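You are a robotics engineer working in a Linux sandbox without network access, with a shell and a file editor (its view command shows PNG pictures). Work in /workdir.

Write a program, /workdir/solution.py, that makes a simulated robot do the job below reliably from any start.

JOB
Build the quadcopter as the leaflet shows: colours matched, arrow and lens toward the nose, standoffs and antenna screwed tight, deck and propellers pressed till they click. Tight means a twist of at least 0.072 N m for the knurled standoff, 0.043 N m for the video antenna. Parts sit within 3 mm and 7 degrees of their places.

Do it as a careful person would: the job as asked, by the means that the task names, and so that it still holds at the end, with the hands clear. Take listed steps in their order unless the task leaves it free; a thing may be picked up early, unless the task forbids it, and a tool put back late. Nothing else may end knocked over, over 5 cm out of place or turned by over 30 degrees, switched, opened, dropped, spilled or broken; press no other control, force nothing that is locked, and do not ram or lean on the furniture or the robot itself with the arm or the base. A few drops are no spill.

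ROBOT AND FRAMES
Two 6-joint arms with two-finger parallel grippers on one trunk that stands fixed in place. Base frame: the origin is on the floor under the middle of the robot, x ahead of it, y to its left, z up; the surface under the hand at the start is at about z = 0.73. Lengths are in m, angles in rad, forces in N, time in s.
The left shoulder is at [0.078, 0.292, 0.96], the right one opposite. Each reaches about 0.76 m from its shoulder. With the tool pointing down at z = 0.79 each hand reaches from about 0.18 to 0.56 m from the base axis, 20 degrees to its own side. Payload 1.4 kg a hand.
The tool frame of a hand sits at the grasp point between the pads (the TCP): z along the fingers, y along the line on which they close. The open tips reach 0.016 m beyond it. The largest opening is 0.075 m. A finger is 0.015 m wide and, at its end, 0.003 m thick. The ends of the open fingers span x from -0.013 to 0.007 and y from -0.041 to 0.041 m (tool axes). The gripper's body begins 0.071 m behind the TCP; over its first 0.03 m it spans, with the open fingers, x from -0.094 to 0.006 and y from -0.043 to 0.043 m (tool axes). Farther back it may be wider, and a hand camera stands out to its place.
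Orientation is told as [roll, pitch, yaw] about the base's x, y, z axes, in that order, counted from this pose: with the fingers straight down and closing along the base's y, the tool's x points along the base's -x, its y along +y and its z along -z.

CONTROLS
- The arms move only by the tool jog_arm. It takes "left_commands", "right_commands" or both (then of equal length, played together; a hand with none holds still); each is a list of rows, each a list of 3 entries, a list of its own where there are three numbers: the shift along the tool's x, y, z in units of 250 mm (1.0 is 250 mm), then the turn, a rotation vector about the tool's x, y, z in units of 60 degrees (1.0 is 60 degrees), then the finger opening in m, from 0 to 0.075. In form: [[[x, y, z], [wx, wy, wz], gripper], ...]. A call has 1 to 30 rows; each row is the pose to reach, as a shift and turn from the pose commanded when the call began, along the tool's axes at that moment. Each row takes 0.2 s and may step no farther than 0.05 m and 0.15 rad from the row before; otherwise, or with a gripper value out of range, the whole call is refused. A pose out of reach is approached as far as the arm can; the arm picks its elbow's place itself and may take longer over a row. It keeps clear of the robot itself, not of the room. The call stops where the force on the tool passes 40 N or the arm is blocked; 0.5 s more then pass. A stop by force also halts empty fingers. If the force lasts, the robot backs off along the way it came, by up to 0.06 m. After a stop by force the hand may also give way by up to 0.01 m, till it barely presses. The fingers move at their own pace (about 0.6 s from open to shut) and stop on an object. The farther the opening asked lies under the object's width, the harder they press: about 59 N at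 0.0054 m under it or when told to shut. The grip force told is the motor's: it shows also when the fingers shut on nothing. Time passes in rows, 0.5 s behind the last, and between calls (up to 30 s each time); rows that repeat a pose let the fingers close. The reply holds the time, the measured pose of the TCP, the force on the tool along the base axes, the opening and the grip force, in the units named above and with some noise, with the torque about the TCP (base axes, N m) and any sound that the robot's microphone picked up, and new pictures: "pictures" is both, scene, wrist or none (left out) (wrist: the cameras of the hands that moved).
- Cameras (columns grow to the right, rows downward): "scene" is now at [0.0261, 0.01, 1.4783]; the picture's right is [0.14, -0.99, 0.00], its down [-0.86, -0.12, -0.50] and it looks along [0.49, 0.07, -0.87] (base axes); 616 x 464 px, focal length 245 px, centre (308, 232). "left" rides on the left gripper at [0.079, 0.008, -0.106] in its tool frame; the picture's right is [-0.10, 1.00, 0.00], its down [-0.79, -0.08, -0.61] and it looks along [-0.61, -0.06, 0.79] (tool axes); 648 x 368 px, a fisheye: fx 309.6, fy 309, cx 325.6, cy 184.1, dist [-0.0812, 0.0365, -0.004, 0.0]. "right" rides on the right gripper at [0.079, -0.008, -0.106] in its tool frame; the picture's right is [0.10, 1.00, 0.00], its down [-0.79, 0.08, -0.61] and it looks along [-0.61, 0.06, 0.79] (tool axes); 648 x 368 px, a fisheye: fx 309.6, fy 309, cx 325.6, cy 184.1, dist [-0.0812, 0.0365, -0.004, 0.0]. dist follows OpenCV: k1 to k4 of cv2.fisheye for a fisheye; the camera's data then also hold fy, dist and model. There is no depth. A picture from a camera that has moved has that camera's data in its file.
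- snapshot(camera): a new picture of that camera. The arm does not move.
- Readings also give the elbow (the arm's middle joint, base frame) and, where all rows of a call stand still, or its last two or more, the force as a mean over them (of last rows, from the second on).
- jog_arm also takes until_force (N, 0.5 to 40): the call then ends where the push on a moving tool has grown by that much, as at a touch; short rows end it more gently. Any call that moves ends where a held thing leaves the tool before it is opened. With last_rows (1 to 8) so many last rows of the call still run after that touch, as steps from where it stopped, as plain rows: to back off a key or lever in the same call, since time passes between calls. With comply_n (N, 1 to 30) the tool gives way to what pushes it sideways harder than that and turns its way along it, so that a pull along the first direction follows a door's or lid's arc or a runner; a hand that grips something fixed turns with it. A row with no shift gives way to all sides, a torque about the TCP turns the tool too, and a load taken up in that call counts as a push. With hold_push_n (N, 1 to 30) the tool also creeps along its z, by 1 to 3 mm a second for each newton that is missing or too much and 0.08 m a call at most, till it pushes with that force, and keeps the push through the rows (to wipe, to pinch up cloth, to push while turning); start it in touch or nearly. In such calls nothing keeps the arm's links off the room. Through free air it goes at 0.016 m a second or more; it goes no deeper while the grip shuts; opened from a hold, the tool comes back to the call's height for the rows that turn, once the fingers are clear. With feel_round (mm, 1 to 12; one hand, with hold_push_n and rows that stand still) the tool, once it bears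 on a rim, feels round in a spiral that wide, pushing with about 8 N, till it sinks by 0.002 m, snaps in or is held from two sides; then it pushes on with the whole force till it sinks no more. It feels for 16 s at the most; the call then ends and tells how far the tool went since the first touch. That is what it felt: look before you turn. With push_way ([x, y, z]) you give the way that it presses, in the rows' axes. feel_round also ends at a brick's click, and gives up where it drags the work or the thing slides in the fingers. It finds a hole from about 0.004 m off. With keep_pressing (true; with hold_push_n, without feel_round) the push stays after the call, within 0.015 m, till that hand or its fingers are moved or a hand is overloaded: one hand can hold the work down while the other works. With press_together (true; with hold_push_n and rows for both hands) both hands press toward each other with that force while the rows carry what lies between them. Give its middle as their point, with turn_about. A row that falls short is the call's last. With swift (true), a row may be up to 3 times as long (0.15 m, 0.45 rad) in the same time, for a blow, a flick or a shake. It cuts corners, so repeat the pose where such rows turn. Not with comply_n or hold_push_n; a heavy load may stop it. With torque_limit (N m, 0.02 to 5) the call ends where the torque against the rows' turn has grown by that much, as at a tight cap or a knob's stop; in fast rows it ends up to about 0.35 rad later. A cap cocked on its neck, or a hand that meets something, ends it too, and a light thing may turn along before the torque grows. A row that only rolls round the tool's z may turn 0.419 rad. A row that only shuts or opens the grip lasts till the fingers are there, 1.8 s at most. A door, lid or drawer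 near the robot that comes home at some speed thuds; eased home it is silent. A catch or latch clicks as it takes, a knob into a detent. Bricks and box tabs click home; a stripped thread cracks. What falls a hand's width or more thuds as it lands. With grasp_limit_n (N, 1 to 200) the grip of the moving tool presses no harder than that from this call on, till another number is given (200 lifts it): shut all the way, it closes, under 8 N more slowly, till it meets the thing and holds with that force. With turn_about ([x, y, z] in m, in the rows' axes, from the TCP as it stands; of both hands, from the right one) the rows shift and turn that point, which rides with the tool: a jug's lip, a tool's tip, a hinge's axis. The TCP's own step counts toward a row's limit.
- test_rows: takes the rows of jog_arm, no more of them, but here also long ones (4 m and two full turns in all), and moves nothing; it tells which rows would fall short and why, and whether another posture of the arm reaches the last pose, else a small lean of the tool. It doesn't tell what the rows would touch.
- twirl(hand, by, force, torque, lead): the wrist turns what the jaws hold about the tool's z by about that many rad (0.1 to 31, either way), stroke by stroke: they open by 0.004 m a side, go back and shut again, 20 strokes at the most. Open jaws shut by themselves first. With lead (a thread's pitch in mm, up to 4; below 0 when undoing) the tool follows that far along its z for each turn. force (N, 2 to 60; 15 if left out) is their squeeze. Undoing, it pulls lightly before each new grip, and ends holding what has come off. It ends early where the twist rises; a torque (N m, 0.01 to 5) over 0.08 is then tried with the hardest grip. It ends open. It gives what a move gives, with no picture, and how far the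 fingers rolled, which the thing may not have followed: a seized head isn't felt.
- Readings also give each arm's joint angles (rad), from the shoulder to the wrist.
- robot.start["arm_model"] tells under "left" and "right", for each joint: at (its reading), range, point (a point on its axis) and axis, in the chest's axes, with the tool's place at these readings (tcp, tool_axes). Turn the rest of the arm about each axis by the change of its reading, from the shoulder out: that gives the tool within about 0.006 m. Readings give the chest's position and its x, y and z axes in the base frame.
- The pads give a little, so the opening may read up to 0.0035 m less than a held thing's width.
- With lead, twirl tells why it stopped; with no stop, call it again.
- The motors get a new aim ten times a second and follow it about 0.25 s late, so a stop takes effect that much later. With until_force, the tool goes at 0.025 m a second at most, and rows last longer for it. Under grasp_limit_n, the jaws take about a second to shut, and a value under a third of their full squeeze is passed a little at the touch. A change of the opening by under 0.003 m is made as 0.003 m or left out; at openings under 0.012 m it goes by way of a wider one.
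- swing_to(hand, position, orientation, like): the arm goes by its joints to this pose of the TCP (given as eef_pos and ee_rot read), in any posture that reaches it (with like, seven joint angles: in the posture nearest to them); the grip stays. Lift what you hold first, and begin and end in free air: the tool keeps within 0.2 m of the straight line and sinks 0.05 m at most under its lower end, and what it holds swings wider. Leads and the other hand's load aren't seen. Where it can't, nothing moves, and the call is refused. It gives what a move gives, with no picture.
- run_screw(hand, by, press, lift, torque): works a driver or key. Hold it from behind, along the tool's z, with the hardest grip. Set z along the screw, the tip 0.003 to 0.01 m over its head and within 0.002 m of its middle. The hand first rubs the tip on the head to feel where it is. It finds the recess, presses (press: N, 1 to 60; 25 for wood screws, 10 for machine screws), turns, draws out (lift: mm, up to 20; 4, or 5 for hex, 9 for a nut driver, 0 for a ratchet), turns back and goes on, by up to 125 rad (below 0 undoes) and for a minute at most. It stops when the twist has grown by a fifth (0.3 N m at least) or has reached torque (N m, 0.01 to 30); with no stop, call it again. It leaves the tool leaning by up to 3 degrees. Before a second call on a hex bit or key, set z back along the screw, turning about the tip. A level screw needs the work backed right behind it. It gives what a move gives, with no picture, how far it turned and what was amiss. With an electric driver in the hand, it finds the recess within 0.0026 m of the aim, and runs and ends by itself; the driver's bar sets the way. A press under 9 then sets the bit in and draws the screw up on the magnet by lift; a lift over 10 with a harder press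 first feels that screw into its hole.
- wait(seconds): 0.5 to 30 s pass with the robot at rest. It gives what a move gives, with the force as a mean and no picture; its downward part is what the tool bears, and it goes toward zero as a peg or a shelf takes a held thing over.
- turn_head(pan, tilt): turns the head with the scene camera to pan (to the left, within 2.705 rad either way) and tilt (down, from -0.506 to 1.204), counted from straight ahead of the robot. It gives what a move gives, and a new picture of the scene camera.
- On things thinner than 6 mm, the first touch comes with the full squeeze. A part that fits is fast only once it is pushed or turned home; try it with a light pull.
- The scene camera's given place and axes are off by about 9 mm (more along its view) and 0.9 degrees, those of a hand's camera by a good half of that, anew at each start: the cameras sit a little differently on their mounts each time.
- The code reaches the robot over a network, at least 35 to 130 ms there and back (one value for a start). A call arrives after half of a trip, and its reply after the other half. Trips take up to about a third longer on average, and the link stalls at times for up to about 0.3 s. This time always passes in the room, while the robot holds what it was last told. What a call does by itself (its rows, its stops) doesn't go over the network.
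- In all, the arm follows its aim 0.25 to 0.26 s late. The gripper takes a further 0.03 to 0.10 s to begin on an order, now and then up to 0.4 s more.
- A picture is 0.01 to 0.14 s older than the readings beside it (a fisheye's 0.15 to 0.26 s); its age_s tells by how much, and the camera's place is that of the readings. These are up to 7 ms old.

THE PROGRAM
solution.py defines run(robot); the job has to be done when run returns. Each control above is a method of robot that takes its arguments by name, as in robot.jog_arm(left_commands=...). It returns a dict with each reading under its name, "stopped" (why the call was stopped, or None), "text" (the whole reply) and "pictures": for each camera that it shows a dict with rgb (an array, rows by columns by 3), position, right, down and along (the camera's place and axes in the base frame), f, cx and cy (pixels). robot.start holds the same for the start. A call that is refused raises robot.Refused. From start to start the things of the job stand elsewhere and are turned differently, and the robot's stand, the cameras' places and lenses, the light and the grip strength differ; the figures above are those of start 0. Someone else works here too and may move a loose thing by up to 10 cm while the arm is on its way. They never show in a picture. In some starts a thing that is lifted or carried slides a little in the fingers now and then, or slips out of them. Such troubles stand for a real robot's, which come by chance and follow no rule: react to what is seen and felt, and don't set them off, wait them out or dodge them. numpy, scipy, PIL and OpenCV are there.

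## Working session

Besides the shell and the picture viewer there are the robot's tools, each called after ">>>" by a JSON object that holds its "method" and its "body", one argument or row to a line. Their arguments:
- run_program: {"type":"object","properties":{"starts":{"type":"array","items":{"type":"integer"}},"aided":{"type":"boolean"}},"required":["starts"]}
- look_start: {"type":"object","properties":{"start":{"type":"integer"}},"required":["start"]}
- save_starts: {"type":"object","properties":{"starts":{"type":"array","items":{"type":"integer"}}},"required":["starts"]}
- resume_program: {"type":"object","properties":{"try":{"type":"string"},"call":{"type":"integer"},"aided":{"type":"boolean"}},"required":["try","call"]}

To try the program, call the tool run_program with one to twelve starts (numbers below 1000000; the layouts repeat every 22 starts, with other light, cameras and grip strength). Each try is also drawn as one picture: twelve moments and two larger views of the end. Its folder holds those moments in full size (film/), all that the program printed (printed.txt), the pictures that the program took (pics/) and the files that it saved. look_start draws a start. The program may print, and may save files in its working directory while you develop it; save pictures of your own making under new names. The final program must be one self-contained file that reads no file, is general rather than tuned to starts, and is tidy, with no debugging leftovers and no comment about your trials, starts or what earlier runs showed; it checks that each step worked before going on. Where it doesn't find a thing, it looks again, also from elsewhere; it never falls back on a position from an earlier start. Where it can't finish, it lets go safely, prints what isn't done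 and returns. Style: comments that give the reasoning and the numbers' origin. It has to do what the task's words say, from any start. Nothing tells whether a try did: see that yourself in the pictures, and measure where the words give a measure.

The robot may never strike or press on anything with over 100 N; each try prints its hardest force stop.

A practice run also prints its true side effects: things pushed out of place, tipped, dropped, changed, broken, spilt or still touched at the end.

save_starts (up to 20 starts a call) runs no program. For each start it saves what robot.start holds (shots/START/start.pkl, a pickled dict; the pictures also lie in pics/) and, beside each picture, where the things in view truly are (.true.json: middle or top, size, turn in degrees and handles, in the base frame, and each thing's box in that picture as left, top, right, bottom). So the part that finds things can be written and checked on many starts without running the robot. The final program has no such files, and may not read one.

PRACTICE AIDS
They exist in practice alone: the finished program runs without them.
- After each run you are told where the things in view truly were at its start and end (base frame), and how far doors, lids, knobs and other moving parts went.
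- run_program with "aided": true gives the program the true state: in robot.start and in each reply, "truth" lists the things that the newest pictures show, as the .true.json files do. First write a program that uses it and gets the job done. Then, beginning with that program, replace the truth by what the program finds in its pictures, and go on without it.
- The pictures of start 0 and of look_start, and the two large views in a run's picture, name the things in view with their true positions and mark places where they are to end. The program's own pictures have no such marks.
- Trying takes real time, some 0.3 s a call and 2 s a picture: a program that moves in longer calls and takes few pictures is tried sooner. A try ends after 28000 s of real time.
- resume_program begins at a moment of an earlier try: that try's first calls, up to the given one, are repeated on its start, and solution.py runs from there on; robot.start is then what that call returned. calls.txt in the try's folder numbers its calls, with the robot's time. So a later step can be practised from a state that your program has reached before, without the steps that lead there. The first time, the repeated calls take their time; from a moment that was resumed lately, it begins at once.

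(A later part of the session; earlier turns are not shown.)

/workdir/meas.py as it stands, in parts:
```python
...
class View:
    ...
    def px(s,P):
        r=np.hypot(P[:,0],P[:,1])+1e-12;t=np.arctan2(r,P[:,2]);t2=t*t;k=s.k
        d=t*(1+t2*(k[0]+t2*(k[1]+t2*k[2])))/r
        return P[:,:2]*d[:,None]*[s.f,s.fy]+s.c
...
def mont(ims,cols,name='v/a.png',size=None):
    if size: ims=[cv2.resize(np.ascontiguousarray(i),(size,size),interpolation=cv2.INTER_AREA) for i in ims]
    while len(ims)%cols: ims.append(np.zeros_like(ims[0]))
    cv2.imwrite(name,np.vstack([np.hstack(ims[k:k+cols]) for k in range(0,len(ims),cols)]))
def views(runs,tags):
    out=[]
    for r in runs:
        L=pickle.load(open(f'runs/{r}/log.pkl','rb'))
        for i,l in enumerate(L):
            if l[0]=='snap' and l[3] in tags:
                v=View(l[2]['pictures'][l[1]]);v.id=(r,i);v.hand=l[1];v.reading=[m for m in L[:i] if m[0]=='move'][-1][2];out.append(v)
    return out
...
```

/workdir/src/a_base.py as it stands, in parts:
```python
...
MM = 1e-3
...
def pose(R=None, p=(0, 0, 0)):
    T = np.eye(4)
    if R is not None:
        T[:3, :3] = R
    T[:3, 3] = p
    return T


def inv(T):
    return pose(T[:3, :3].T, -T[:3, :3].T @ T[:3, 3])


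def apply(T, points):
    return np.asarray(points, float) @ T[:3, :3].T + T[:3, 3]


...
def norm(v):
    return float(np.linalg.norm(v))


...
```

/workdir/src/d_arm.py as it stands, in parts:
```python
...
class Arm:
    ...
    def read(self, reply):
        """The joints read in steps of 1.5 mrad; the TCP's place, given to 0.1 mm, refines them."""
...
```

>>> {"method": "run_program", "body": {
  "starts": [0,1,2,3,4,5,6,7,8,9,10,11]
}}

```text
start 0: the program ran to its end; ended at 34 s after 33 calls; force stops 0; side effects: none; picture: runs/007_start0/film.png
truly, at the start (base frame, m): quadcopter frame middle [0.419, 0.08, 0.745], turned -93.0 degrees; red motor arm middle [0.675, 0.516, 0.748], turned 172.0 degrees; blue motor arm middle [0.35, 0.376, 0.748], turned -159.0 degrees; red motor arm middle [0.476, 0.194, 0.748], turned 89.0 degrees; blue motor arm middle [0.64, 0.386, 0.748], turned 4.0 degrees; arm clamp plate middle [0.364, 0.192, 0.743], turned 51.0 degrees; green power board middle [0.322, -0.055, 0.734], turned -119.0 degrees; flight controller middle [0.627, -0.334, 0.736], turned 48.0 degrees; nose camera middle [0.604, 0.027, 0.741], turned 72.0 degrees; radio receiver middle [0.455, -0.052, 0.739], turned 136.0 degrees; small flight battery middle [0.298, -0.157, 0.743], turned 56.0 degrees; red propeller middle [0.353, 0.442, 0.739], turned -4.0 degrees; blue propeller middle [0.344, 0.529, 0.739], turned -45.0 degrees; red propeller middle [0.476, 0.395, 0.739], turned -121.0 degrees; blue propeller middle [0.649, 0.464, 0.739], turned 177.0 degrees; knurled standoff middle [0.659, -0.233, 0.736], turned -136.0 degrees
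truly, at the end (base frame, m): quadcopter frame middle [0.419, 0.08, 0.745], turned -93.0 degrees; red motor arm middle [0.675, 0.516, 0.748], turned 172.0 degrees; blue motor arm middle [0.35, 0.376, 0.748], turned -159.0 degrees; red motor arm middle [0.476, 0.194, 0.748], turned 89.0 degrees; blue motor arm middle [0.64, 0.386, 0.748], turned 4.0 degrees; arm clamp plate middle [0.364, 0.192, 0.743], turned 51.0 degrees; green power board middle [0.322, -0.055, 0.734], turned -119.0 degrees; flight controller middle [0.627, -0.334, 0.736], turned 48.0 degrees; nose camera middle [0.604, 0.027, 0.741], turned 72.0 degrees; radio receiver middle [0.455, -0.052, 0.739], turned 136.0 degrees; small flight battery middle [0.298, -0.157, 0.743], turned 56.0 degrees; red propeller middle [0.353, 0.442, 0.739], turned -4.0 degrees; blue propeller middle [0.344, 0.529, 0.739], turned -45.0 degrees; red propeller middle [0.476, 0.395, 0.739], turned -121.0 degrees; blue propeller middle [0.649, 0.464, 0.739], turned 177.0 degrees; knurled standoff middle [0.659, -0.233, 0.736], turned -136.0 degrees
STOP stopped in row 3 (right hand): the arm was blocked; the commanded pose is now the measured one
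STOP stopped in row 3 (right hand): the arm was blocked; the commanded pose is now the measured one

start 1: the program ran to its end; ended at 36 s after 33 calls; force stops 0; side effects: none; picture: runs/007_start1/film.png
truly, at the start (base frame, m): quadcopter frame middle [0.317, -0.045, 0.745], turned 61.0 degrees; red motor arm middle [0.215, 0.145, 0.748], turned 107.0 degrees; blue motor arm middle [0.426, 0.26, 0.754], turned 97.0 degrees; red motor arm middle [0.448, 0.41, 0.748], turned 115.0 degrees; blue motor arm middle [0.581, 0.315, 0.748], turned 179.0 degrees; arm clamp plate middle [0.196, -0.348, 0.743], turned 145.0 degrees; green power board middle [0.487, -0.093, 0.734], turned -47.0 degrees; flight controller middle [0.281, -0.334, 0.736], turned 178.0 degrees; nose camera middle [0.665, -0.41, 0.741], turned 132.0 degrees; radio receiver middle [0.555, -0.29, 0.739], turned -17.0 degrees; small flight battery middle [0.418, -0.343, 0.743], turned -78.0 degrees; red propeller middle [0.326, 0.329, 0.739], turned -18.0 degrees; blue propeller middle [0.209, 0.326, 0.739], turned -100.0 degrees; red propeller middle [0.347, 0.104, 0.739], turned 12.0 degrees; blue propeller middle [0.508, 0.078, 0.739], turned -173.0 degrees; knurled standoff middle [0.567, -0.182, 0.736], turned 179.0 degrees
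truly, at the end (base frame, m): quadcopter frame middle [0.317, -0.045, 0.745], turned 61.0 degrees; red motor arm middle [0.215, 0.145, 0.748], turned 107.0 degrees; blue motor arm middle [0.426, 0.26, 0.754], turned 97.0 degrees; red motor arm middle [0.448, 0.41, 0.748], turned 115.0 degrees; blue motor arm middle [0.581, 0.315, 0.748], turned 179.0 degrees; arm clamp plate middle [0.196, -0.348, 0.743], turned 145.0 degrees; green power board middle [0.487, -0.093, 0.734], turned -47.0 degrees; flight controller middle [0.281, -0.334, 0.736], turned 178.0 degrees; nose camera middle [0.665, -0.41, 0.741], turned 132.0 degrees; radio receiver middle [0.555, -0.29, 0.739], turned -17.0 degrees; small flight battery middle [0.418, -0.343, 0.743], turned -78.0 degrees; red propeller middle [0.326, 0.329, 0.739], turned -18.0 degrees; blue propeller middle [0.209, 0.326, 0.739], turned -100.0 degrees; red propeller middle [0.347, 0.104, 0.739], turned 12.0 degrees; blue propeller middle [0.508, 0.078, 0.739], turned -173.0 degrees; knurled standoff middle [0.567, -0.182, 0.736], turned 179.0 degrees

start 2: the program ran to its end; ended at 34 s after 33 calls; force stops 0; side effects: none; picture: runs/007_start2/film.png
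truly, at the start (base frame, m): quadcopter frame middle [0.354, -0.122, 0.745], turned -84.0 degrees; red motor arm middle [0.342, -0.018, 0.748], turned -176.0 degrees; blue motor arm middle [0.289, 0.095, 0.748], turned -68.0 degrees; red motor arm middle [0.21, 0.082, 0.748], turned 87.0 degrees; blue motor arm middle [0.622, 0.341, 0.748], turned -180.0 degrees; arm clamp plate middle [0.339, -0.319, 0.754], turned 8.0 degrees; green power board middle [0.188, -0.117, 0.734], turned 147.0 degrees; flight controller middle [0.325, -0.336, 0.736], turned -121.0 degrees; nose camera middle [0.474, -0.134, 0.741], turned -143.0 degrees; radio receiver middle [0.233, -0.237, 0.739], turned 90.0 degrees; small flight battery middle [0.481, -0.346, 0.743], turned -78.0 degrees; red propeller middle [0.204, 0.258, 0.739], turned 80.0 degrees; blue propeller middle [0.279, 0.442, 0.739], turned 175.0 degrees; red propeller middle [0.332, 0.374, 0.739], turned -165.0 degrees; blue propeller middle [0.426, 0.276, 0.739], turned -29.0 degrees; knurled standoff middle [0.561, -0.346, 0.736], turned 0.0 degrees
truly, at the end (base frame, m): quadcopter frame middle [0.354, -0.122, 0.745], turned -84.0 degrees; red motor arm middle [0.342, -0.018, 0.748], turned -176.0 degrees; blue motor arm middle [0.289, 0.095, 0.748], turned -68.0 degrees; red motor arm middle [0.21, 0.082, 0.748], turned 87.0 degrees; blue motor arm middle [0.622, 0.341, 0.748], turned -180.0 degrees; arm clamp plate middle [0.339, -0.319, 0.754], turned 8.0 degrees; green power board middle [0.188, -0.117, 0.734], turned 147.0 degrees; flight controller middle [0.325, -0.336, 0.736], turned -121.0 degrees; nose camera middle [0.474, -0.134, 0.741], turned -143.0 degrees; radio receiver middle [0.233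, -0.237, 0.739], turned 90.0 degrees; small flight battery middle [0.481, -0.346, 0.743], turned -78.0 degrees; red propeller middle [0.204, 0.258, 0.739], turned 80.0 degrees; blue propeller middle [0.279, 0.442, 0.739], turned 175.0 degrees; red propeller middle [0.332, 0.374, 0.739], turned -165.0 degrees; blue propeller middle [0.426, 0.276, 0.739], turned -29.0 degrees; knurled standoff middle [0.561, -0.346, 0.736], turned 0.0 degrees

start 3: the program ran to its end; ended at 36 s after 33 calls; force stops 0; side effects: none; picture: runs/007_start3/film.png
truly, at the start (base frame, m): quadcopter frame middle [0.324, -0.033, 0.745], turned 13.0 degrees; red motor arm middle [0.393, 0.335, 0.748], turned 148.0 degrees; blue motor arm middle [0.441, 0.477, 0.748], turned -20.0 degrees; red motor arm middle [0.309, 0.145, 0.748], turned -106.0 degrees; blue motor arm middle [0.684, 0.314, 0.748], turned 125.0 degrees; arm clamp plate middle [0.446, -0.137, 0.745], turned -74.0 degrees; green power board middle [0.628, -0.028, 0.734], turned 53.0 degrees; flight controller middle [0.533, 0.096, 0.736], turned -159.0 degrees; nose camera middle [0.635, -0.173, 0.741], turned 69.0 degrees; radio receiver middle [0.771, -0.391, 0.739], turned -28.0 degrees; small flight battery middle [0.541, -0.062, 0.743], turned 125.0 degrees; red propeller middle [0.517, 0.341, 0.739], turned -116.0 degrees; blue propeller middle [0.436, 0.12, 0.739], turned -115.0 degrees; red propeller middle [0.57, 0.192, 0.739], turned -173.0 degrees; blue propeller middle [0.658, 0.429, 0.739], turned 25.0 degrees; knurled standoff middle [0.367, -0.336, 0.736], turned -147.0 degrees
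truly, at the end (base frame, m): quadcopter frame middle [0.324, -0.033, 0.745], turned 13.0 degrees; red motor arm middle [0.393, 0.335, 0.748], turned 148.0 degrees; blue motor arm middle [0.441, 0.477, 0.748], turned -20.0 degrees; red motor arm middle [0.309, 0.145, 0.748], turned -106.0 degrees; blue motor arm middle [0.684, 0.314, 0.748], turned 125.0 degrees; arm clamp plate middle [0.446, -0.137, 0.745], turned -74.0 degrees; green power board middle [0.628, -0.028, 0.734], turned 53.0 degrees; flight controller middle [0.533, 0.096, 0.736], turned -159.0 degrees; nose camera middle [0.635, -0.173, 0.741], turned 69.0 degrees; radio receiver middle [0.771, -0.391, 0.739], turned -28.0 degrees; small flight battery middle [0.541, -0.062, 0.743], turned 125.0 degrees; red propeller middle [0.517, 0.341, 0.739], turned -116.0 degrees; blue propeller middle [0.436, 0.12, 0.739], turned -115.0 degrees; red propeller middle [0.57, 0.192, 0.739], turned -173.0 degrees; blue propeller middle [0.658, 0.429, 0.739], turned 25.0 degrees; knurled standoff middle [0.367, -0.336, 0.736], turned -147.0 degrees

start 4: the program ran to its end; ended at 36 s after 33 calls; force stops 0; side effects: none; picture: runs/007_start4/film.png
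truly, at the start (base frame, m): quadcopter frame middle [0.468, 0.097, 0.745], turned 85.0 degrees; red motor arm middle [0.628, 0.126, 0.748], turned -127.0 degrees; blue motor arm middle [0.676, 0.396, 0.748], turned -21.0 degrees; red motor arm middle [0.5, 0.365, 0.754], turned 84.0 degrees; blue motor arm middle [0.377, 0.195, 0.748], turned 10.0 degrees; arm clamp plate middle [0.507, -0.039, 0.743], turned -42.0 degrees; green power board middle [0.34, 0.057, 0.734], turned -165.0 degrees; flight controller middle [0.356, -0.326, 0.736], turned 88.0 degrees; nose camera middle [0.366, -0.253, 0.741], turned 38.0 degrees; radio receiver middle [0.426, -0.055, 0.739], turned 94.0 degrees; small flight battery middle [0.764, -0.342, 0.743], turned -125.0 degrees; red propeller middle [0.391, 0.415, 0.739], turned -108.0 degrees; blue propeller middle [0.517, 0.536, 0.739], turned 97.0 degrees; red propeller middle [0.328, 0.321, 0.739], turned 99.0 degrees; blue propeller middle [0.745, 0.49, 0.739], turned 6.0 degrees; knurled standoff middle [0.457, -0.425, 0.736], turned -89.0 degrees
truly, at the end (base frame, m): quadcopter frame middle [0.468, 0.097, 0.745], turned 85.0 degrees; red motor arm middle [0.628, 0.126, 0.748], turned -127.0 degrees; blue motor arm middle [0.676, 0.396, 0.748], turned -21.0 degrees; red motor arm middle [0.5, 0.365, 0.754], turned 84.0 degrees; blue motor arm middle [0.377, 0.195, 0.748], turned 10.0 degrees; arm clamp plate middle [0.507, -0.039, 0.743], turned -42.0 degrees; green power board middle [0.34, 0.057, 0.734], turned -165.0 degrees; flight controller middle [0.356, -0.326, 0.736], turned 88.0 degrees; nose camera middle [0.366, -0.253, 0.741], turned 38.0 degrees; radio receiver middle [0.426, -0.055, 0.739], turned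 94.0 degrees; small flight battery middle [0.764, -0.342, 0.743], turned -125.0 degrees; red propeller middle [0.391, 0.415, 0.739], turned -108.0 degrees; blue propeller middle [0.517, 0.536, 0.739], turned 97.0 degrees; red propeller middle [0.328, 0.321, 0.739], turned 99.0 degrees; blue propeller middle [0.745, 0.49, 0.739], turned 6.0 degrees; knurled standoff middle [0.457, -0.425, 0.736], turned -89.0 degrees
STOP stopped in row 4 (right hand): the arm was blocked; the commanded pose is now the measured one
STOP stopped in row 4 (right hand): the arm was blocked; the commanded pose is now the measured one

start 5: the program ran to its end; ended at 38 s after 33 calls; force stops 0; side effects: none; picture: runs/007_start5/film.png
truly, at the start (base frame, m): quadcopter frame middle [0.315, -0.044, 0.745], turned 67.0 degrees; red motor arm middle [0.269, 0.102, 0.748], turned -130.0 degrees; blue motor arm middle [0.499, 0.143, 0.748], turned 170.0 degrees; red motor arm middle [0.349, 0.309, 0.748], turned -162.0 degrees; blue motor arm middle [0.548, 0.032, 0.748], turned -97.0 degrees; arm clamp plate middle [0.432, 0.067, 0.743], turned 91.0 degrees; green power board middle [0.224, -0.234, 0.734], turned -53.0 degrees; flight controller middle [0.562, -0.251, 0.736], turned -177.0 degrees; nose camera middle [0.664, -0.405, 0.741], turned 107.0 degrees; radio receiver middle [0.564, -0.088, 0.739], turned 178.0 degrees; small flight battery middle [0.273, -0.407, 0.743], turned 86.0 degrees; red propeller middle [0.627, 0.287, 0.739], turned 51.0 degrees; blue propeller middle [0.369, 0.431, 0.739], turned 173.0 degrees; red propeller middle [0.492, 0.024, 0.739], turned -92.0 degrees; blue propeller middle [0.229, 0.304, 0.739], turned 66.0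 degrees; knurled standoff middle [0.498, -0.356, 0.736], turned -71.0 degrees
truly, at the end (base frame, m): quadcopter frame middle [0.315, -0.044, 0.745], turned 67.0 degrees; red motor arm middle [0.269, 0.102, 0.748], turned -130.0 degrees; blue motor arm middle [0.499, 0.143, 0.748], turned 170.0 degrees; red motor arm middle [0.349, 0.309, 0.748], turned -162.0 degrees; blue motor arm middle [0.548, 0.032, 0.748], turned -97.0 degrees; arm clamp plate middle [0.432, 0.067, 0.743], turned 91.0 degrees; green power board middle [0.224, -0.234, 0.734], turned -53.0 degrees; flight controller middle [0.562, -0.251, 0.736], turned -177.0 degrees; nose camera middle [0.664, -0.405, 0.741], turned 107.0 degrees; radio receiver middle [0.564, -0.088, 0.739], turned 178.0 degrees; small flight battery middle [0.273, -0.407, 0.743], turned 86.0 degrees; red propeller middle [0.627, 0.287, 0.739], turned 51.0 degrees; blue propeller middle [0.369, 0.431, 0.739], turned 173.0 degrees; red propeller middle [0.492, 0.024, 0.739], turned -92.0 degrees; blue propeller middle [0.229, 0.304, 0.739], turned 66.0 degrees; knurled standoff middle [0.498, -0.356, 0.736], turned -71.0 degrees

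start 6: the program ran to its end; ended at 36 s after 33 calls; force stops 0; side effects: none; picture: runs/007_start6/film.png
truly, at the start (base frame, m): quadcopter frame middle [0.37, -0.061, 0.745], turned 2.0 degrees; red motor arm middle [0.353, 0.2, 0.754], turned 93.0 degrees; blue motor arm middle [0.561, 0.237, 0.748], turned -179.0 degrees; red motor arm middle [0.639, 0.346, 0.748], turned -117.0 degrees; blue motor arm middle [0.363, 0.083, 0.748], turned -16.0 degrees; arm clamp plate middle [0.587, -0.203, 0.743], turned 47.0 degrees; green power board middle [0.323, -0.247, 0.734], turned -126.0 degrees; flight controller middle [0.77, -0.407, 0.736], turned -60.0 degrees; nose camera middle [0.386, -0.397, 0.741], turned -87.0 degrees; radio receiver middle [0.542, -0.366, 0.739], turned 107.0 degrees; small flight battery middle [0.689, -0.301, 0.743], turned 137.0 degrees; red propeller middle [0.477, 0.303, 0.739], turned 20.0 degrees; blue propeller middle [0.428, 0.394, 0.739], turned -178.0 degrees; red propeller middle [0.619, -0.053, 0.739], turned -113.0 degrees; blue propeller middle [0.283, 0.21, 0.739], turned 106.0 degrees; knurled standoff middle [0.479, -0.119, 0.736], turned 65.0 degrees
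truly, at the end (base frame, m): quadcopter frame middle [0.37, -0.061, 0.745], turned 2.0 degrees; red motor arm middle [0.353, 0.2, 0.754], turned 93.0 degrees; blue motor arm middle [0.561, 0.237, 0.748], turned -179.0 degrees; red motor arm middle [0.639, 0.346, 0.748], turned -117.0 degrees; blue motor arm middle [0.363, 0.083, 0.748], turned -16.0 degrees; arm clamp plate middle [0.587, -0.203, 0.743], turned 47.0 degrees; green power board middle [0.323, -0.247, 0.734], turned -126.0 degrees; flight controller middle [0.77, -0.407, 0.736], turned -60.0 degrees; nose camera middle [0.386, -0.397, 0.741], turned -87.0 degrees; radio receiver middle [0.542, -0.366, 0.739], turned 107.0 degrees; small flight battery middle [0.689, -0.301, 0.743], turned 137.0 degrees; red propeller middle [0.477, 0.303, 0.739], turned 20.0 degrees; blue propeller middle [0.428, 0.394, 0.739], turned -178.0 degrees; red propeller middle [0.619, -0.053, 0.739], turned -113.0 degrees; blue propeller middle [0.283, 0.21, 0.739], turned 106.0 degrees; knurled standoff middle [0.479, -0.119, 0.736], turned 65.0 degrees

start 7: the program ran to its end; ended at 35 s after 33 calls; force stops 0; side effects: none; picture: runs/007_start7/film.png
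truly, at the start (base frame, m): quadcopter frame middle [0.296, 0.143, 0.745], turned 25.0 degrees; red motor arm middle [0.476, 0.164, 0.748], turned -179.0 degrees; blue motor arm middle [0.562, 0.06, 0.748], turned 49.0 degrees; red motor arm middle [0.396, 0.393, 0.748], turned 44.0 degrees; blue motor arm middle [0.412, 0.518, 0.748], turned -9.0 degrees; arm clamp plate middle [0.536, -0.174, 0.751], turned -30.0 degrees; green power board middle [0.635, -0.07, 0.734], turned -172.0 degrees; flight controller middle [0.357, -0.233, 0.736], turned -114.0 degrees; nose camera middle [0.411, 0.065, 0.741], turned -104.0 degrees; radio receiver middle [0.637, -0.31, 0.739], turned 3.0 degrees; small flight battery middle [0.576, -0.281, 0.743], turned -24.0 degrees; red propeller middle [0.292, 0.382, 0.739], turned 101.0 degrees; blue propeller middle [0.512, 0.388, 0.739], turned -92.0 degrees; red propeller middle [0.63, 0.547, 0.739], turned -7.0 degrees; blue propeller middle [0.559, 0.233, 0.739], turned -157.0 degrees; knurled standoff middle [0.454, 0.004, 0.736], turned -103.0 degrees
truly, at the end (base frame, m): quadcopter frame middle [0.296, 0.143, 0.745], turned 25.0 degrees; red motor arm middle [0.476, 0.164, 0.748], turned -179.0 degrees; blue motor arm middle [0.562, 0.06, 0.748], turned 49.0 degrees; red motor arm middle [0.396, 0.393, 0.748], turned 44.0 degrees; blue motor arm middle [0.412, 0.518, 0.748], turned -9.0 degrees; arm clamp plate middle [0.536, -0.174, 0.751], turned -30.0 degrees; green power board middle [0.635, -0.07, 0.734], turned -172.0 degrees; flight controller middle [0.357, -0.233, 0.736], turned -114.0 degrees; nose camera middle [0.411, 0.065, 0.741], turned -104.0 degrees; radio receiver middle [0.637, -0.31, 0.739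], turned 3.0 degrees; small flight battery middle [0.576, -0.281, 0.743], turned -24.0 degrees; red propeller middle [0.292, 0.382, 0.739], turned 101.0 degrees; blue propeller middle [0.512, 0.388, 0.739], turned -92.0 degrees; red propeller middle [0.63, 0.547, 0.739], turned -7.0 degrees; blue propeller middle [0.559, 0.233, 0.739], turned -157.0 degrees; knurled standoff middle [0.454, 0.004, 0.736], turned -103.0 degrees
STOP stopped in row 4 (right hand): the arm was blocked; the commanded pose is now the measured one
STOP stopped in row 4 (right hand): the arm was blocked; the commanded pose is now the measured one

start 8: the program ran to its end; ended at 38 s after 33 calls; force stops 0; side effects: none; picture: runs/007_start8/film.png
truly, at the start (base frame, m): quadcopter frame middle [0.357, -0.031, 0.745], turned -10.0 degrees; red motor arm middle [0.529, 0.0, 0.748], turned -148.0 degrees; blue motor arm middle [0.502, 0.251, 0.748], turned 4.0 degrees; red motor arm middle [0.384, 0.153, 0.748], turned 0.0 degrees; blue motor arm middle [0.546, 0.146, 0.748], turned -175.0 degrees; arm clamp plate middle [0.286, -0.223, 0.746], turned 70.0 degrees; green power board middle [0.75, -0.465, 0.734], turned 113.0 degrees; flight controller middle [0.466, -0.09, 0.736], turned -159.0 degrees; nose camera middle [0.586, -0.349, 0.741], turned 110.0 degrees; radio receiver middle [0.659, -0.363, 0.739], turned 127.0 degrees; small flight battery middle [0.559, -0.133, 0.743], turned 118.0 degrees; red propeller middle [0.396, 0.434, 0.739], turned 167.0 degrees; blue propeller middle [0.413, 0.33, 0.739], turned -91.0 degrees; red propeller middle [0.591, 0.346, 0.739], turned -32.0 degrees; blue propeller middle [0.653, 0.219, 0.739], turned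 -88.0 degrees; knurled standoff middle [0.626, -0.43, 0.736], turned 168.0 degrees
truly, at the end (base frame, m): quadcopter frame middle [0.357, -0.031, 0.745], turned -10.0 degrees; red motor arm middle [0.529, 0.0, 0.748], turned -148.0 degrees; blue motor arm middle [0.502, 0.251, 0.748], turned 4.0 degrees; red motor arm middle [0.384, 0.153, 0.748], turned 0.0 degrees; blue motor arm middle [0.546, 0.146, 0.748], turned -175.0 degrees; arm clamp plate middle [0.286, -0.223, 0.746], turned 70.0 degrees; green power board middle [0.75, -0.465, 0.734], turned 113.0 degrees; flight controller middle [0.466, -0.09, 0.736], turned -159.0 degrees; nose camera middle [0.586, -0.349, 0.741], turned 110.0 degrees; radio receiver middle [0.659, -0.363, 0.739], turned 127.0 degrees; small flight battery middle [0.559, -0.133, 0.743], turned 118.0 degrees; red propeller middle [0.396, 0.434, 0.739], turned 167.0 degrees; blue propeller middle [0.413, 0.33, 0.739], turned -91.0 degrees; red propeller middle [0.591, 0.346, 0.739], turned -32.0 degrees; blue propeller middle [0.653, 0.219, 0.739], turned -88.0 degrees; knurled standoff middle [0.626, -0.43, 0.736], turned 168.0 degrees

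start 9: the program ran to its end; ended at 35 s after 33 calls; force stops 0; side effects: none; picture: runs/007_start9/film.png
truly, at the start (base frame, m): quadcopter frame middle [0.413, 0.091, 0.745], turned -114.0 degrees; red motor arm middle [0.389, 0.345, 0.754], turned 90.0 degrees; blue motor arm middle [0.522, 0.437, 0.748], turned 19.0 degrees; red motor arm middle [0.304, 0.272, 0.748], turned 99.0 degrees; arm clamp plate middle [0.612, -0.04, 0.743], turned 12.0 degrees; green power board middle [0.314, -0.201, 0.734], turned -92.0 degrees; flight controller middle [0.559, -0.007, 0.736], turned 176.0 degrees; nose camera middle [0.445, -0.013, 0.741], turned 89.0 degrees; radio receiver middle [0.657, -0.393, 0.739], turned -119.0 degrees; small flight battery middle [0.28, -0.272, 0.743], turned -88.0 degrees; red propeller middle [0.412, 0.237, 0.739], turned 13.0 degrees; blue propeller middle [0.345, 0.456, 0.739], turned -7.0 degrees; red propeller middle [0.699, 0.529, 0.739], turned -23.0 degrees; blue propeller middle [0.576, 0.217, 0.739], turned 13.0 degrees; knurled standoff middle [0.347, -0.385, 0.736], turned -145.0 degrees; knurled standoff middle [0.523, -0.231, 0.736], turned -47.0 degrees
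truly, at the end (base frame, m): quadcopter frame middle [0.413, 0.091, 0.745], turned -114.0 degrees; red motor arm middle [0.389, 0.345, 0.754], turned 90.0 degrees; blue motor arm middle [0.522, 0.437, 0.748], turned 19.0 degrees; red motor arm middle [0.304, 0.272, 0.748], turned 99.0 degrees; blue motor arm middle [0.706, 0.354, 0.748], turned -5.0 degrees; arm clamp plate middle [0.612, -0.04, 0.743], turned 12.0 degrees; green power board middle [0.314, -0.201, 0.734], turned -92.0 degrees; flight controller middle [0.559, -0.007, 0.736], turned 176.0 degrees; nose camera middle [0.445, -0.013, 0.741], turned 89.0 degrees; radio receiver middle [0.657, -0.393, 0.739], turned -119.0 degrees; small flight battery middle [0.28, -0.272, 0.743], turned -88.0 degrees; red propeller middle [0.412, 0.237, 0.739], turned 13.0 degrees; blue propeller middle [0.345, 0.456, 0.739], turned -7.0 degrees; red propeller middle [0.699, 0.529, 0.739], turned -23.0 degrees; blue propeller middle [0.576, 0.217, 0.739], turned 13.0 degrees; knurled standoff middle [0.347, -0.385, 0.736], turned -145.0 degrees

start 10: the program ran to its end; ended at 35 s after 33 calls; force stops 0; side effects: none; picture: runs/007_start10/film.png
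truly, at the start (base frame, m): quadcopter frame middle [0.426, 0.084, 0.745], turned -115.0 degrees; red motor arm middle [0.336, 0.406, 0.748], turned 7.0 degrees; blue motor arm middle [0.618, 0.306, 0.748], turned 80.0 degrees; red motor arm middle [0.59, 0.111, 0.748], turned -68.0 degrees; blue motor arm middle [0.53, 0.425, 0.748], turned 1.0 degrees; arm clamp plate middle [0.566, -0.139, 0.743], turned -175.0 degrees; green power board middle [0.32, -0.21, 0.734], turned 4.0 degrees; flight controller middle [0.55, -0.408, 0.736], turned -156.0 degrees; nose camera middle [0.274, -0.005, 0.741], turned -158.0 degrees; radio receiver middle [0.308, -0.273, 0.739], turned 25.0 degrees; small flight battery middle [0.593, -0.24, 0.743], turned -128.0 degrees; red propeller middle [0.487, 0.225, 0.739], turned -162.0 degrees; blue propeller middle [0.334, 0.481, 0.739], turned -11.0 degrees; red propeller middle [0.472, 0.496, 0.739], turned 148.0 degrees; blue propeller middle [0.578, 0.532, 0.739], turned -73.0 degrees; knurled standoff middle [0.463, -0.23, 0.736], turned 88.0 degrees
truly, at the end (base frame, m): quadcopter frame middle [0.426, 0.084, 0.745], turned -115.0 degrees; red motor arm middle [0.336, 0.406, 0.748], turned 7.0 degrees; blue motor arm middle [0.618, 0.306, 0.748], turned 80.0 degrees; red motor arm middle [0.59, 0.111, 0.748], turned -68.0 degrees; blue motor arm middle [0.53, 0.425, 0.748], turned 1.0 degrees; arm clamp plate middle [0.566, -0.139, 0.743], turned -175.0 degrees; green power board middle [0.32, -0.21, 0.734], turned 4.0 degrees; flight controller middle [0.55, -0.408, 0.736], turned -156.0 degrees; nose camera middle [0.274, -0.005, 0.741], turned -158.0 degrees; radio receiver middle [0.308, -0.273, 0.739], turned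 25.0 degrees; small flight battery middle [0.593, -0.24, 0.743], turned -128.0 degrees; red propeller middle [0.487, 0.225, 0.739], turned -162.0 degrees; blue propeller middle [0.334, 0.481, 0.739], turned -11.0 degrees; red propeller middle [0.472, 0.496, 0.739], turned 148.0 degrees; blue propeller middle [0.578, 0.532, 0.739], turned -73.0 degrees; knurled standoff middle [0.463, -0.23, 0.736], turned 88.0 degrees
STOP stopped in row 4 (right hand): the arm was blocked; the commanded pose is now the measured one
STOP stopped in row 4 (right hand): the arm was blocked; the commanded pose is now the measured one

start 11: the program ran to its end; ended at 36 s after 33 calls; force stops 0; side effects: none; picture: runs/007_start11/film.png
truly, at the start (base frame, m): quadcopter frame middle [0.411, 0.151, 0.745], turned 172.0 degrees; red motor arm middle [0.568, 0.132, 0.748], turned 44.0 degrees; blue motor arm middle [0.279, 0.223, 0.748], turned -22.0 degrees; red motor arm middle [0.283, 0.102, 0.748], turned -53.0 degrees; blue motor arm middle [0.431, 0.447, 0.748], turned -115.0 degrees; arm clamp plate middle [0.288, -0.115, 0.743], turned 164.0 degrees; green power board middle [0.372, -0.403, 0.734], turned 53.0 degrees; flight controller middle [0.295, -0.227, 0.736], turned 95.0 degrees; nose camera middle [0.405, -0.034, 0.741], turned 180.0 degrees; radio receiver middle [0.321, -0.039, 0.739], turned -65.0 degrees; small flight battery middle [0.404, 0.017, 0.743], turned -90.0 degrees; red propeller middle [0.282, 0.402, 0.739], turned -42.0 degrees; blue propeller middle [0.264, 0.502, 0.739], turned -174.0 degrees; red propeller middle [0.43, 0.541, 0.739], turned 7.0 degrees; blue propeller middle [0.62, 0.479, 0.739], turned -25.0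 degrees; knurled standoff middle [0.29, -0.353, 0.736], turned -37.0 degrees
truly, at the end (base frame, m): quadcopter frame middle [0.411, 0.151, 0.745], turned 172.0 degrees; red motor arm middle [0.568, 0.132, 0.748], turned 44.0 degrees; blue motor arm middle [0.279, 0.223, 0.748], turned -22.0 degrees; red motor arm middle [0.283, 0.102, 0.748], turned -53.0 degrees; blue motor arm middle [0.431, 0.447, 0.748], turned -115.0 degrees; arm clamp plate middle [0.288, -0.115, 0.743], turned 164.0 degrees; green power board middle [0.372, -0.403, 0.734], turned 53.0 degrees; flight controller middle [0.295, -0.227, 0.736], turned 95.0 degrees; nose camera middle [0.405, -0.034, 0.741], turned 180.0 degrees; radio receiver middle [0.321, -0.039, 0.739], turned -65.0 degrees; small flight battery middle [0.404, 0.017, 0.743], turned -90.0 degrees; red propeller middle [0.282, 0.402, 0.739], turned -42.0 degrees; blue propeller middle [0.264, 0.502, 0.739], turned -174.0 degrees; red propeller middle [0.43, 0.541, 0.739], turned 7.0 degrees; blue propeller middle [0.62, 0.479, 0.739], turned -25.0 degrees; knurled standoff middle [0.29, -0.353, 0.736], turned -37.0 degrees
```

```bash
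cd /workdir; awk 'NR>60 && NR<76' /tmp/top.log | cut -c1-90; cat > rd.py <<'E'
import pickle,cv2
def calls(run,pics=True):
    out=[];f=open(f'runs/{run}/calls.pkl','rb')
    while True:
        try: c=pickle.load(f)
        except (EOFError,pickle.UnpicklingError): return out
        if pics and isinstance(c[2],dict):
            for p in c[2]['pictures'].values(): p['rgb']=cv2.imdecode(p['rgb'],1)
        out.append(c)
E
python3 - <<'E'
from rd import *
import numpy as np,time
for s in range(12):
    C=calls(f'007_start{s}',0);print(s,time.strftime('%T',time.gmtime(C[0][3])),'%.0f s'%(C[-1][3]-C[0][3]),'survey %.0f'%(C[9][3]-C[0][3]),[(i,c[2]['right_eef_pos'],c[2]['right_ft_force'],c[2]['right_elbow']) for i,c in enumerate(C) if c[2].get('stopped')])
ims=[calls(f'007_start{s}')[9][2]['pictures']['scene']['rgb'][60:380,90:590,::-1] for s in range(12)]
cv2.imwrite('v/a.png',np.vstack([np.hstack(ims[k:k+3]) for k in range(0,12,3)]))
E
```

```text
10:17:32
    1 root      10 -10   61776  11064   9140 S   0.0   0.3   0:13.09 process_a+
    2 root      20   0       0      0      0 S   0.0   0.0   0:00.00 kthreadd
    3 root      20   0       0      0      0 S   0.0   0.0   0:00.00 pool_work+
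    4 root       0 -20       0      0      0 I   0.0   0.0   0:00.00 kworker/R+
10:17:38
  434 root      20   0   22352  16620   5548 S   4.9   0.4   0:23.98 python3.13
 2159 agent     20   0    8484   5576   3320 R   4.9   0.1   0:00.01 top
    1 root      10 -10   61776  11064   9140 S   0.0   0.3   0:13.09 process_a+
    2 root      20   0       0      0      0 S   0.0   0.0   0:00.00 kthreadd
10:17:43
    1 root      10 -10   61776  11064   9140 S   0.0   0.3   0:13.09 process_a+
    2 root      20   0       0      0      0 S   0.0   0.0   0:00.00 kthreadd
    3 root      20   0       0      0      0 S   0.0   0.0   0:00.00 pool_work+
    4 root       0 -20       0      0      0 I   0.0   0.0   0:00.00 kworker/R+
0 10:18:54 91 s survey 61 [(8, [0.357, -0.3809, 0.9704], [-0.8, 1.7, -1.0], [0.1309, -0.3211, 1.2179])]
1 10:19:42 78 s survey 51 []
2 10:18:48 83 s survey 55 []
3 10:18:49 90 s survey 61 []
4 10:18:12 80 s survey 51 [(8, [0.2691, -0.3819, 0.9666], [-1.9, 2.7, -0.2], [0.067, -0.3032, 1.224])]
5 10:19:41 81 s survey 52 []
6 10:18:12 86 s survey 57 []
7 10:19:37 81 s survey 52 [(8, [0.277, -0.3773, 0.9657], [-0.1, 0.8, 0.2], [0.0691, -0.303, 1.2239])]
8 10:19:34 80 s survey 51 []
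9 10:18:53 95 s survey 66 []
10 10:18:12 83 s survey 54 [(8, [0.2872, -0.3818, 0.969], [2.0, -1.4, 1.0], [0.0779, -0.3069, 1.224])]
11 10:18:12 88 s survey 58 []
```

View /workdir/v/a.png

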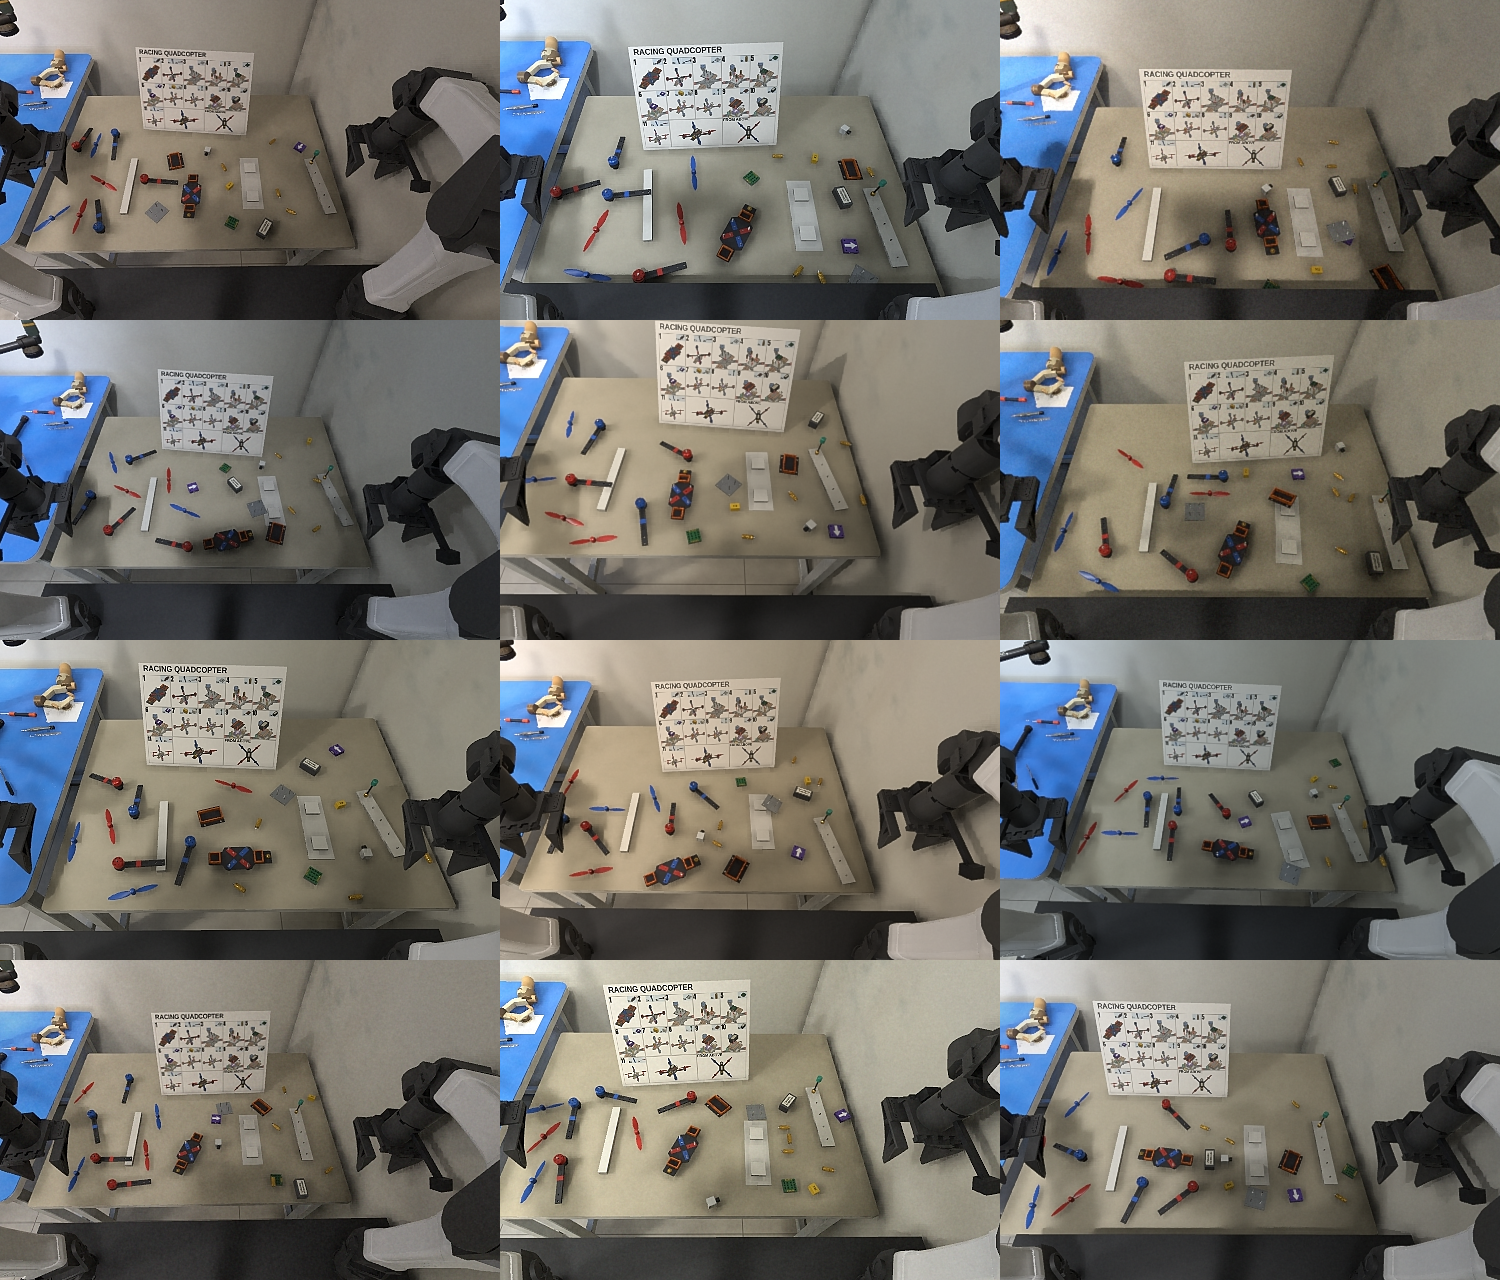

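```bash
cd /workdir; python3 - <<'E'
from rd import *
import numpy as np
C=calls('007_start4');a=C[9][2]['pictures']['scene']['rgb'][:,:,::-1]
b=[C[i][2]['pictures']['right']['rgb'][::-1,::-1,::-1] for i in (6,7,8)]
a=cv2.resize(a,(648,488))[60:428]
cv2.imwrite('v/a.png',np.vstack([np.hstack([a,b[0]]),np.hstack(b[1:])]))
print(C[8][2]['text'][:300])
for i in (6,7,8): print(C[i][2]['right_eef_pos'],C[i][2]['right_ee_rot'],C[i][2]['right_ft_force'],C[i][2]['right_joint angles'])
E
```

```text
clock: 12.1
left_eef_pos: [0.2615, 0.3957, 0.9703]
left_ee_rot: [0.005, -0.019, 0.141]
left_ft_force: [-0.6, -0.5, -0.8]
left_wrist_torque: [-0.01, -0.01, 0.0]
left_finger_gap: 0.075
left_finger_force: 0.0
left_joint angles: [-0.394, -0.042, 0.0, 1.902, 1.262, 1.571, -0.253]
left_elbow: [0.0681, 0.3
[0.4904, -0.3869, 0.992] [0.003, -0.279, -0.1] [2.1, 3.6, 1.6] [-0.202, 0.604, 0.0, 0.974, 1.286, 1.539, -0.098]
[0.3801, -0.3872, 0.9711] [0.028, -0.136, -0.075] [5.4, 7.1, 3.0] [-0.269, 0.274, 0.0, 1.532, 1.206, 1.517, -0.192]
[0.2691, -0.3819, 0.9666] [0.047, -0.044, -0.08] [-1.9, 2.7, -0.2] [-0.36, -0.045, 0.0, 1.916, 1.241, 1.513, -0.281]
```

View /workdir/v/a.png

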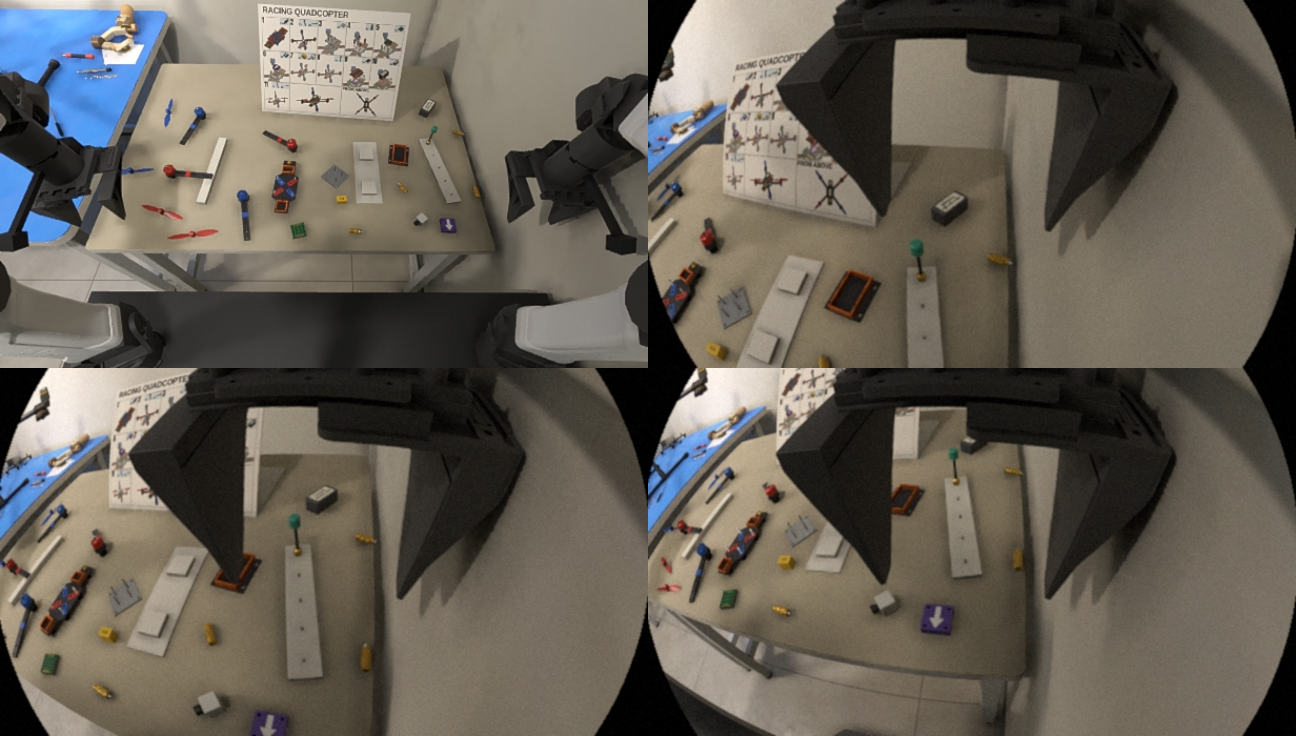

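```bash
cd /workdir
cat > t.py <<'E'
exec(open('meas.py').read())
V=views(['006_start7'],['grip']);ims=[]
def T_of(r,h): return pose(Rotation.from_euler('xyz',r[h+'_ee_rot']).as_matrix()@np.diag([-1,1,-1]),r[h+'_eef_pos'])
Ts=pickle.load(open('v/fing.pkl','rb'))[1]
for k,v in enumerate(V): print(k,inv(Ts['o',k])[:3,3])
for k in(1,2,3):
    v=V[k];T=Ts['o',k]
    xs,zs=np.meshgrid(np.arange(-130,130,.55),np.arange(-290,40,.55));c=inv(T)[:3,3]
    P=np.c_[xs.ravel()*MM,np.zeros(xs.size),zs.ravel()*MM] if abs(c[1])>abs(c[0]) else np.c_[np.full(xs.size,.08 if c[0]>0 else -.044),xs.ravel()*MM,zs.ravel()*MM]
    uv=v.px(apply(T,P)).astype(np.float32).reshape(*xs.shape,2)
    im=cv2.remap(v.rgb[:,:,::-1],uv[...,0],uv[...,1],cv2.INTER_CUBIC);im=(255*(im/255.)**.55).astype(np.uint8)
    for x in range(-120,121,20):
        for z in range(-280,41,20): cv2.circle(im,(int((x+130)/.55),int((z+290)/.55)),3 if x%100==0 and z%100==0 else 1,(0,255,0),-1)
    ims.append(im)
mont(ims,3)
E
python3 t.py
```

```text
0 [ 0.187 -0.125 -0.098]
1 [ 0.056 -0.22  -0.078]
2 [-0.121 -0.196 -0.081]
3 [-0.219 -0.123 -0.097]
4 [-0.209  0.107 -0.093]
5 [-0.22  -0.053  0.052]
```

View /workdir/v/a.png

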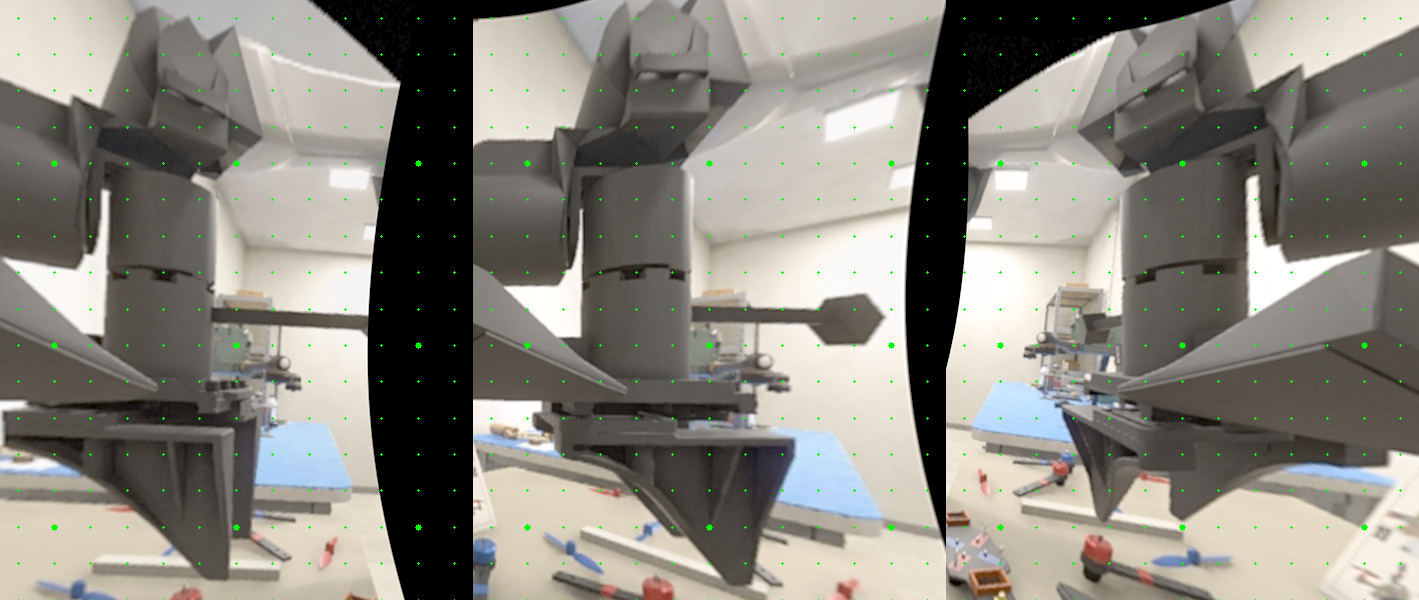

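```bash
cd /workdir; cat > t.py <<'E'
exec(open('meas.py').read())
from rd import *
ims=[]
xs,ys=np.meshgrid(np.arange(1.0,.1,-.002),np.arange(.72,-.72,-.002),indexing='ij');G=np.c_[xs.ravel(),ys.ravel(),np.full(xs.size,.733)]
for s in range(12):
    C=calls(f'007_start{s}');acc=np.zeros((xs.size,3));ws=np.zeros(xs.size)
    for h in('left','right'):
        tabs=[]
        for i in range(1,9):
            v=View(C[i][2]['pictures'][h]);P=apply(inv(v.T),G);uv=v.px(P).astype(np.float32)
            ok=(P[:,2]>0)&(uv[:,0]>40)&(uv[:,0]<610)&(uv[:,1]>2)&((uv[:,1]<120)|((abs(uv[:,0]-325)<60)&(uv[:,1]<260)))
            I=cv2.remap(v.rgb.astype(np.float32),uv[:,0].reshape(xs.shape),uv[:,1].reshape(xs.shape),cv2.INTER_LINEAR).reshape(-1,3)
            t=np.median(I[ok&(G[:,0]>.33)&(G[:,0]<.68)&(abs(G[:,1])<.42)],0);tabs.append(t)
            w=ok*(.34/np.linalg.norm(P,axis=1))**24;acc+=I/t*w[:,None];ws+=w
        tabs=np.array(tabs)
        if s<6: print(s,h,tabs[:,1].astype(int),'r/g',(tabs[:,0]/tabs[:,1]).mean().round(3),(tabs[:,0]/tabs[:,1]).std().round(3),'b/g',(tabs[:,2]/tabs[:,1]).mean().round(3),(tabs[:,2]/tabs[:,1]).std().round(3))
    im=np.clip(acc/(ws[:,None]+1e-20)*[160,152,135],0,255).astype(np.uint8).reshape(*xs.shape,3)[:,:,::-1].copy()
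    for x in np.arange(.2,1,.2):
        for y in np.arange(-.6,.61,.2): cv2.circle(im,(int((.72-y)/.002),int((1-x)/.002)),2,(0,255,0),-1)
    ims.append(im)
mont([ims[k] for k in(0,1,3,4,6,8)],2)
E
python3 t.py
```

```text
0 left [127 135 142 153 167 151 140 145] r/g 1.049 0.01 b/g 0.871 0.009
0 right [105 104 112 123 119 118 100 114] r/g 1.146 0.005 b/g 0.816 0.003
1 left [148 139 153 162 167 158 163 159] r/g 1.013 0.003 b/g 0.936 0.006
1 right [104 113 141 150 145 116 115  98] r/g 1.01 0.005 b/g 0.896 0.014
2 left [107 117 128 163 152 153 132 181] r/g 1.107 0.009 b/g 0.846 0.024
2 right [ 90 106 132 166 139 125  93 106] r/g 1.112 0.006 b/g 0.828 0.017
3 left [101  99 123 128 151 136 133 161] r/g 0.981 0.002 b/g 0.947 0.011
3 right [105 102 123 131 113 106  95  93] r/g 1.022 0.01 b/g 0.928 0.019
4 left [101 120 122 129 141 134 140 149] r/g 1.098 0.011 b/g 0.816 0.006
4 right [120 113 105 140 123 111 107  99] r/g 1.107 0.011 b/g 0.822 0.015
5 left [119 119 118 125 133 128 117 143] r/g 1.03 0.006 b/g 0.833 0.004
5 right [ 94  92  98 121 105  92  99  88] r/g 1.069 0.007 b/g 0.811 0.009
```

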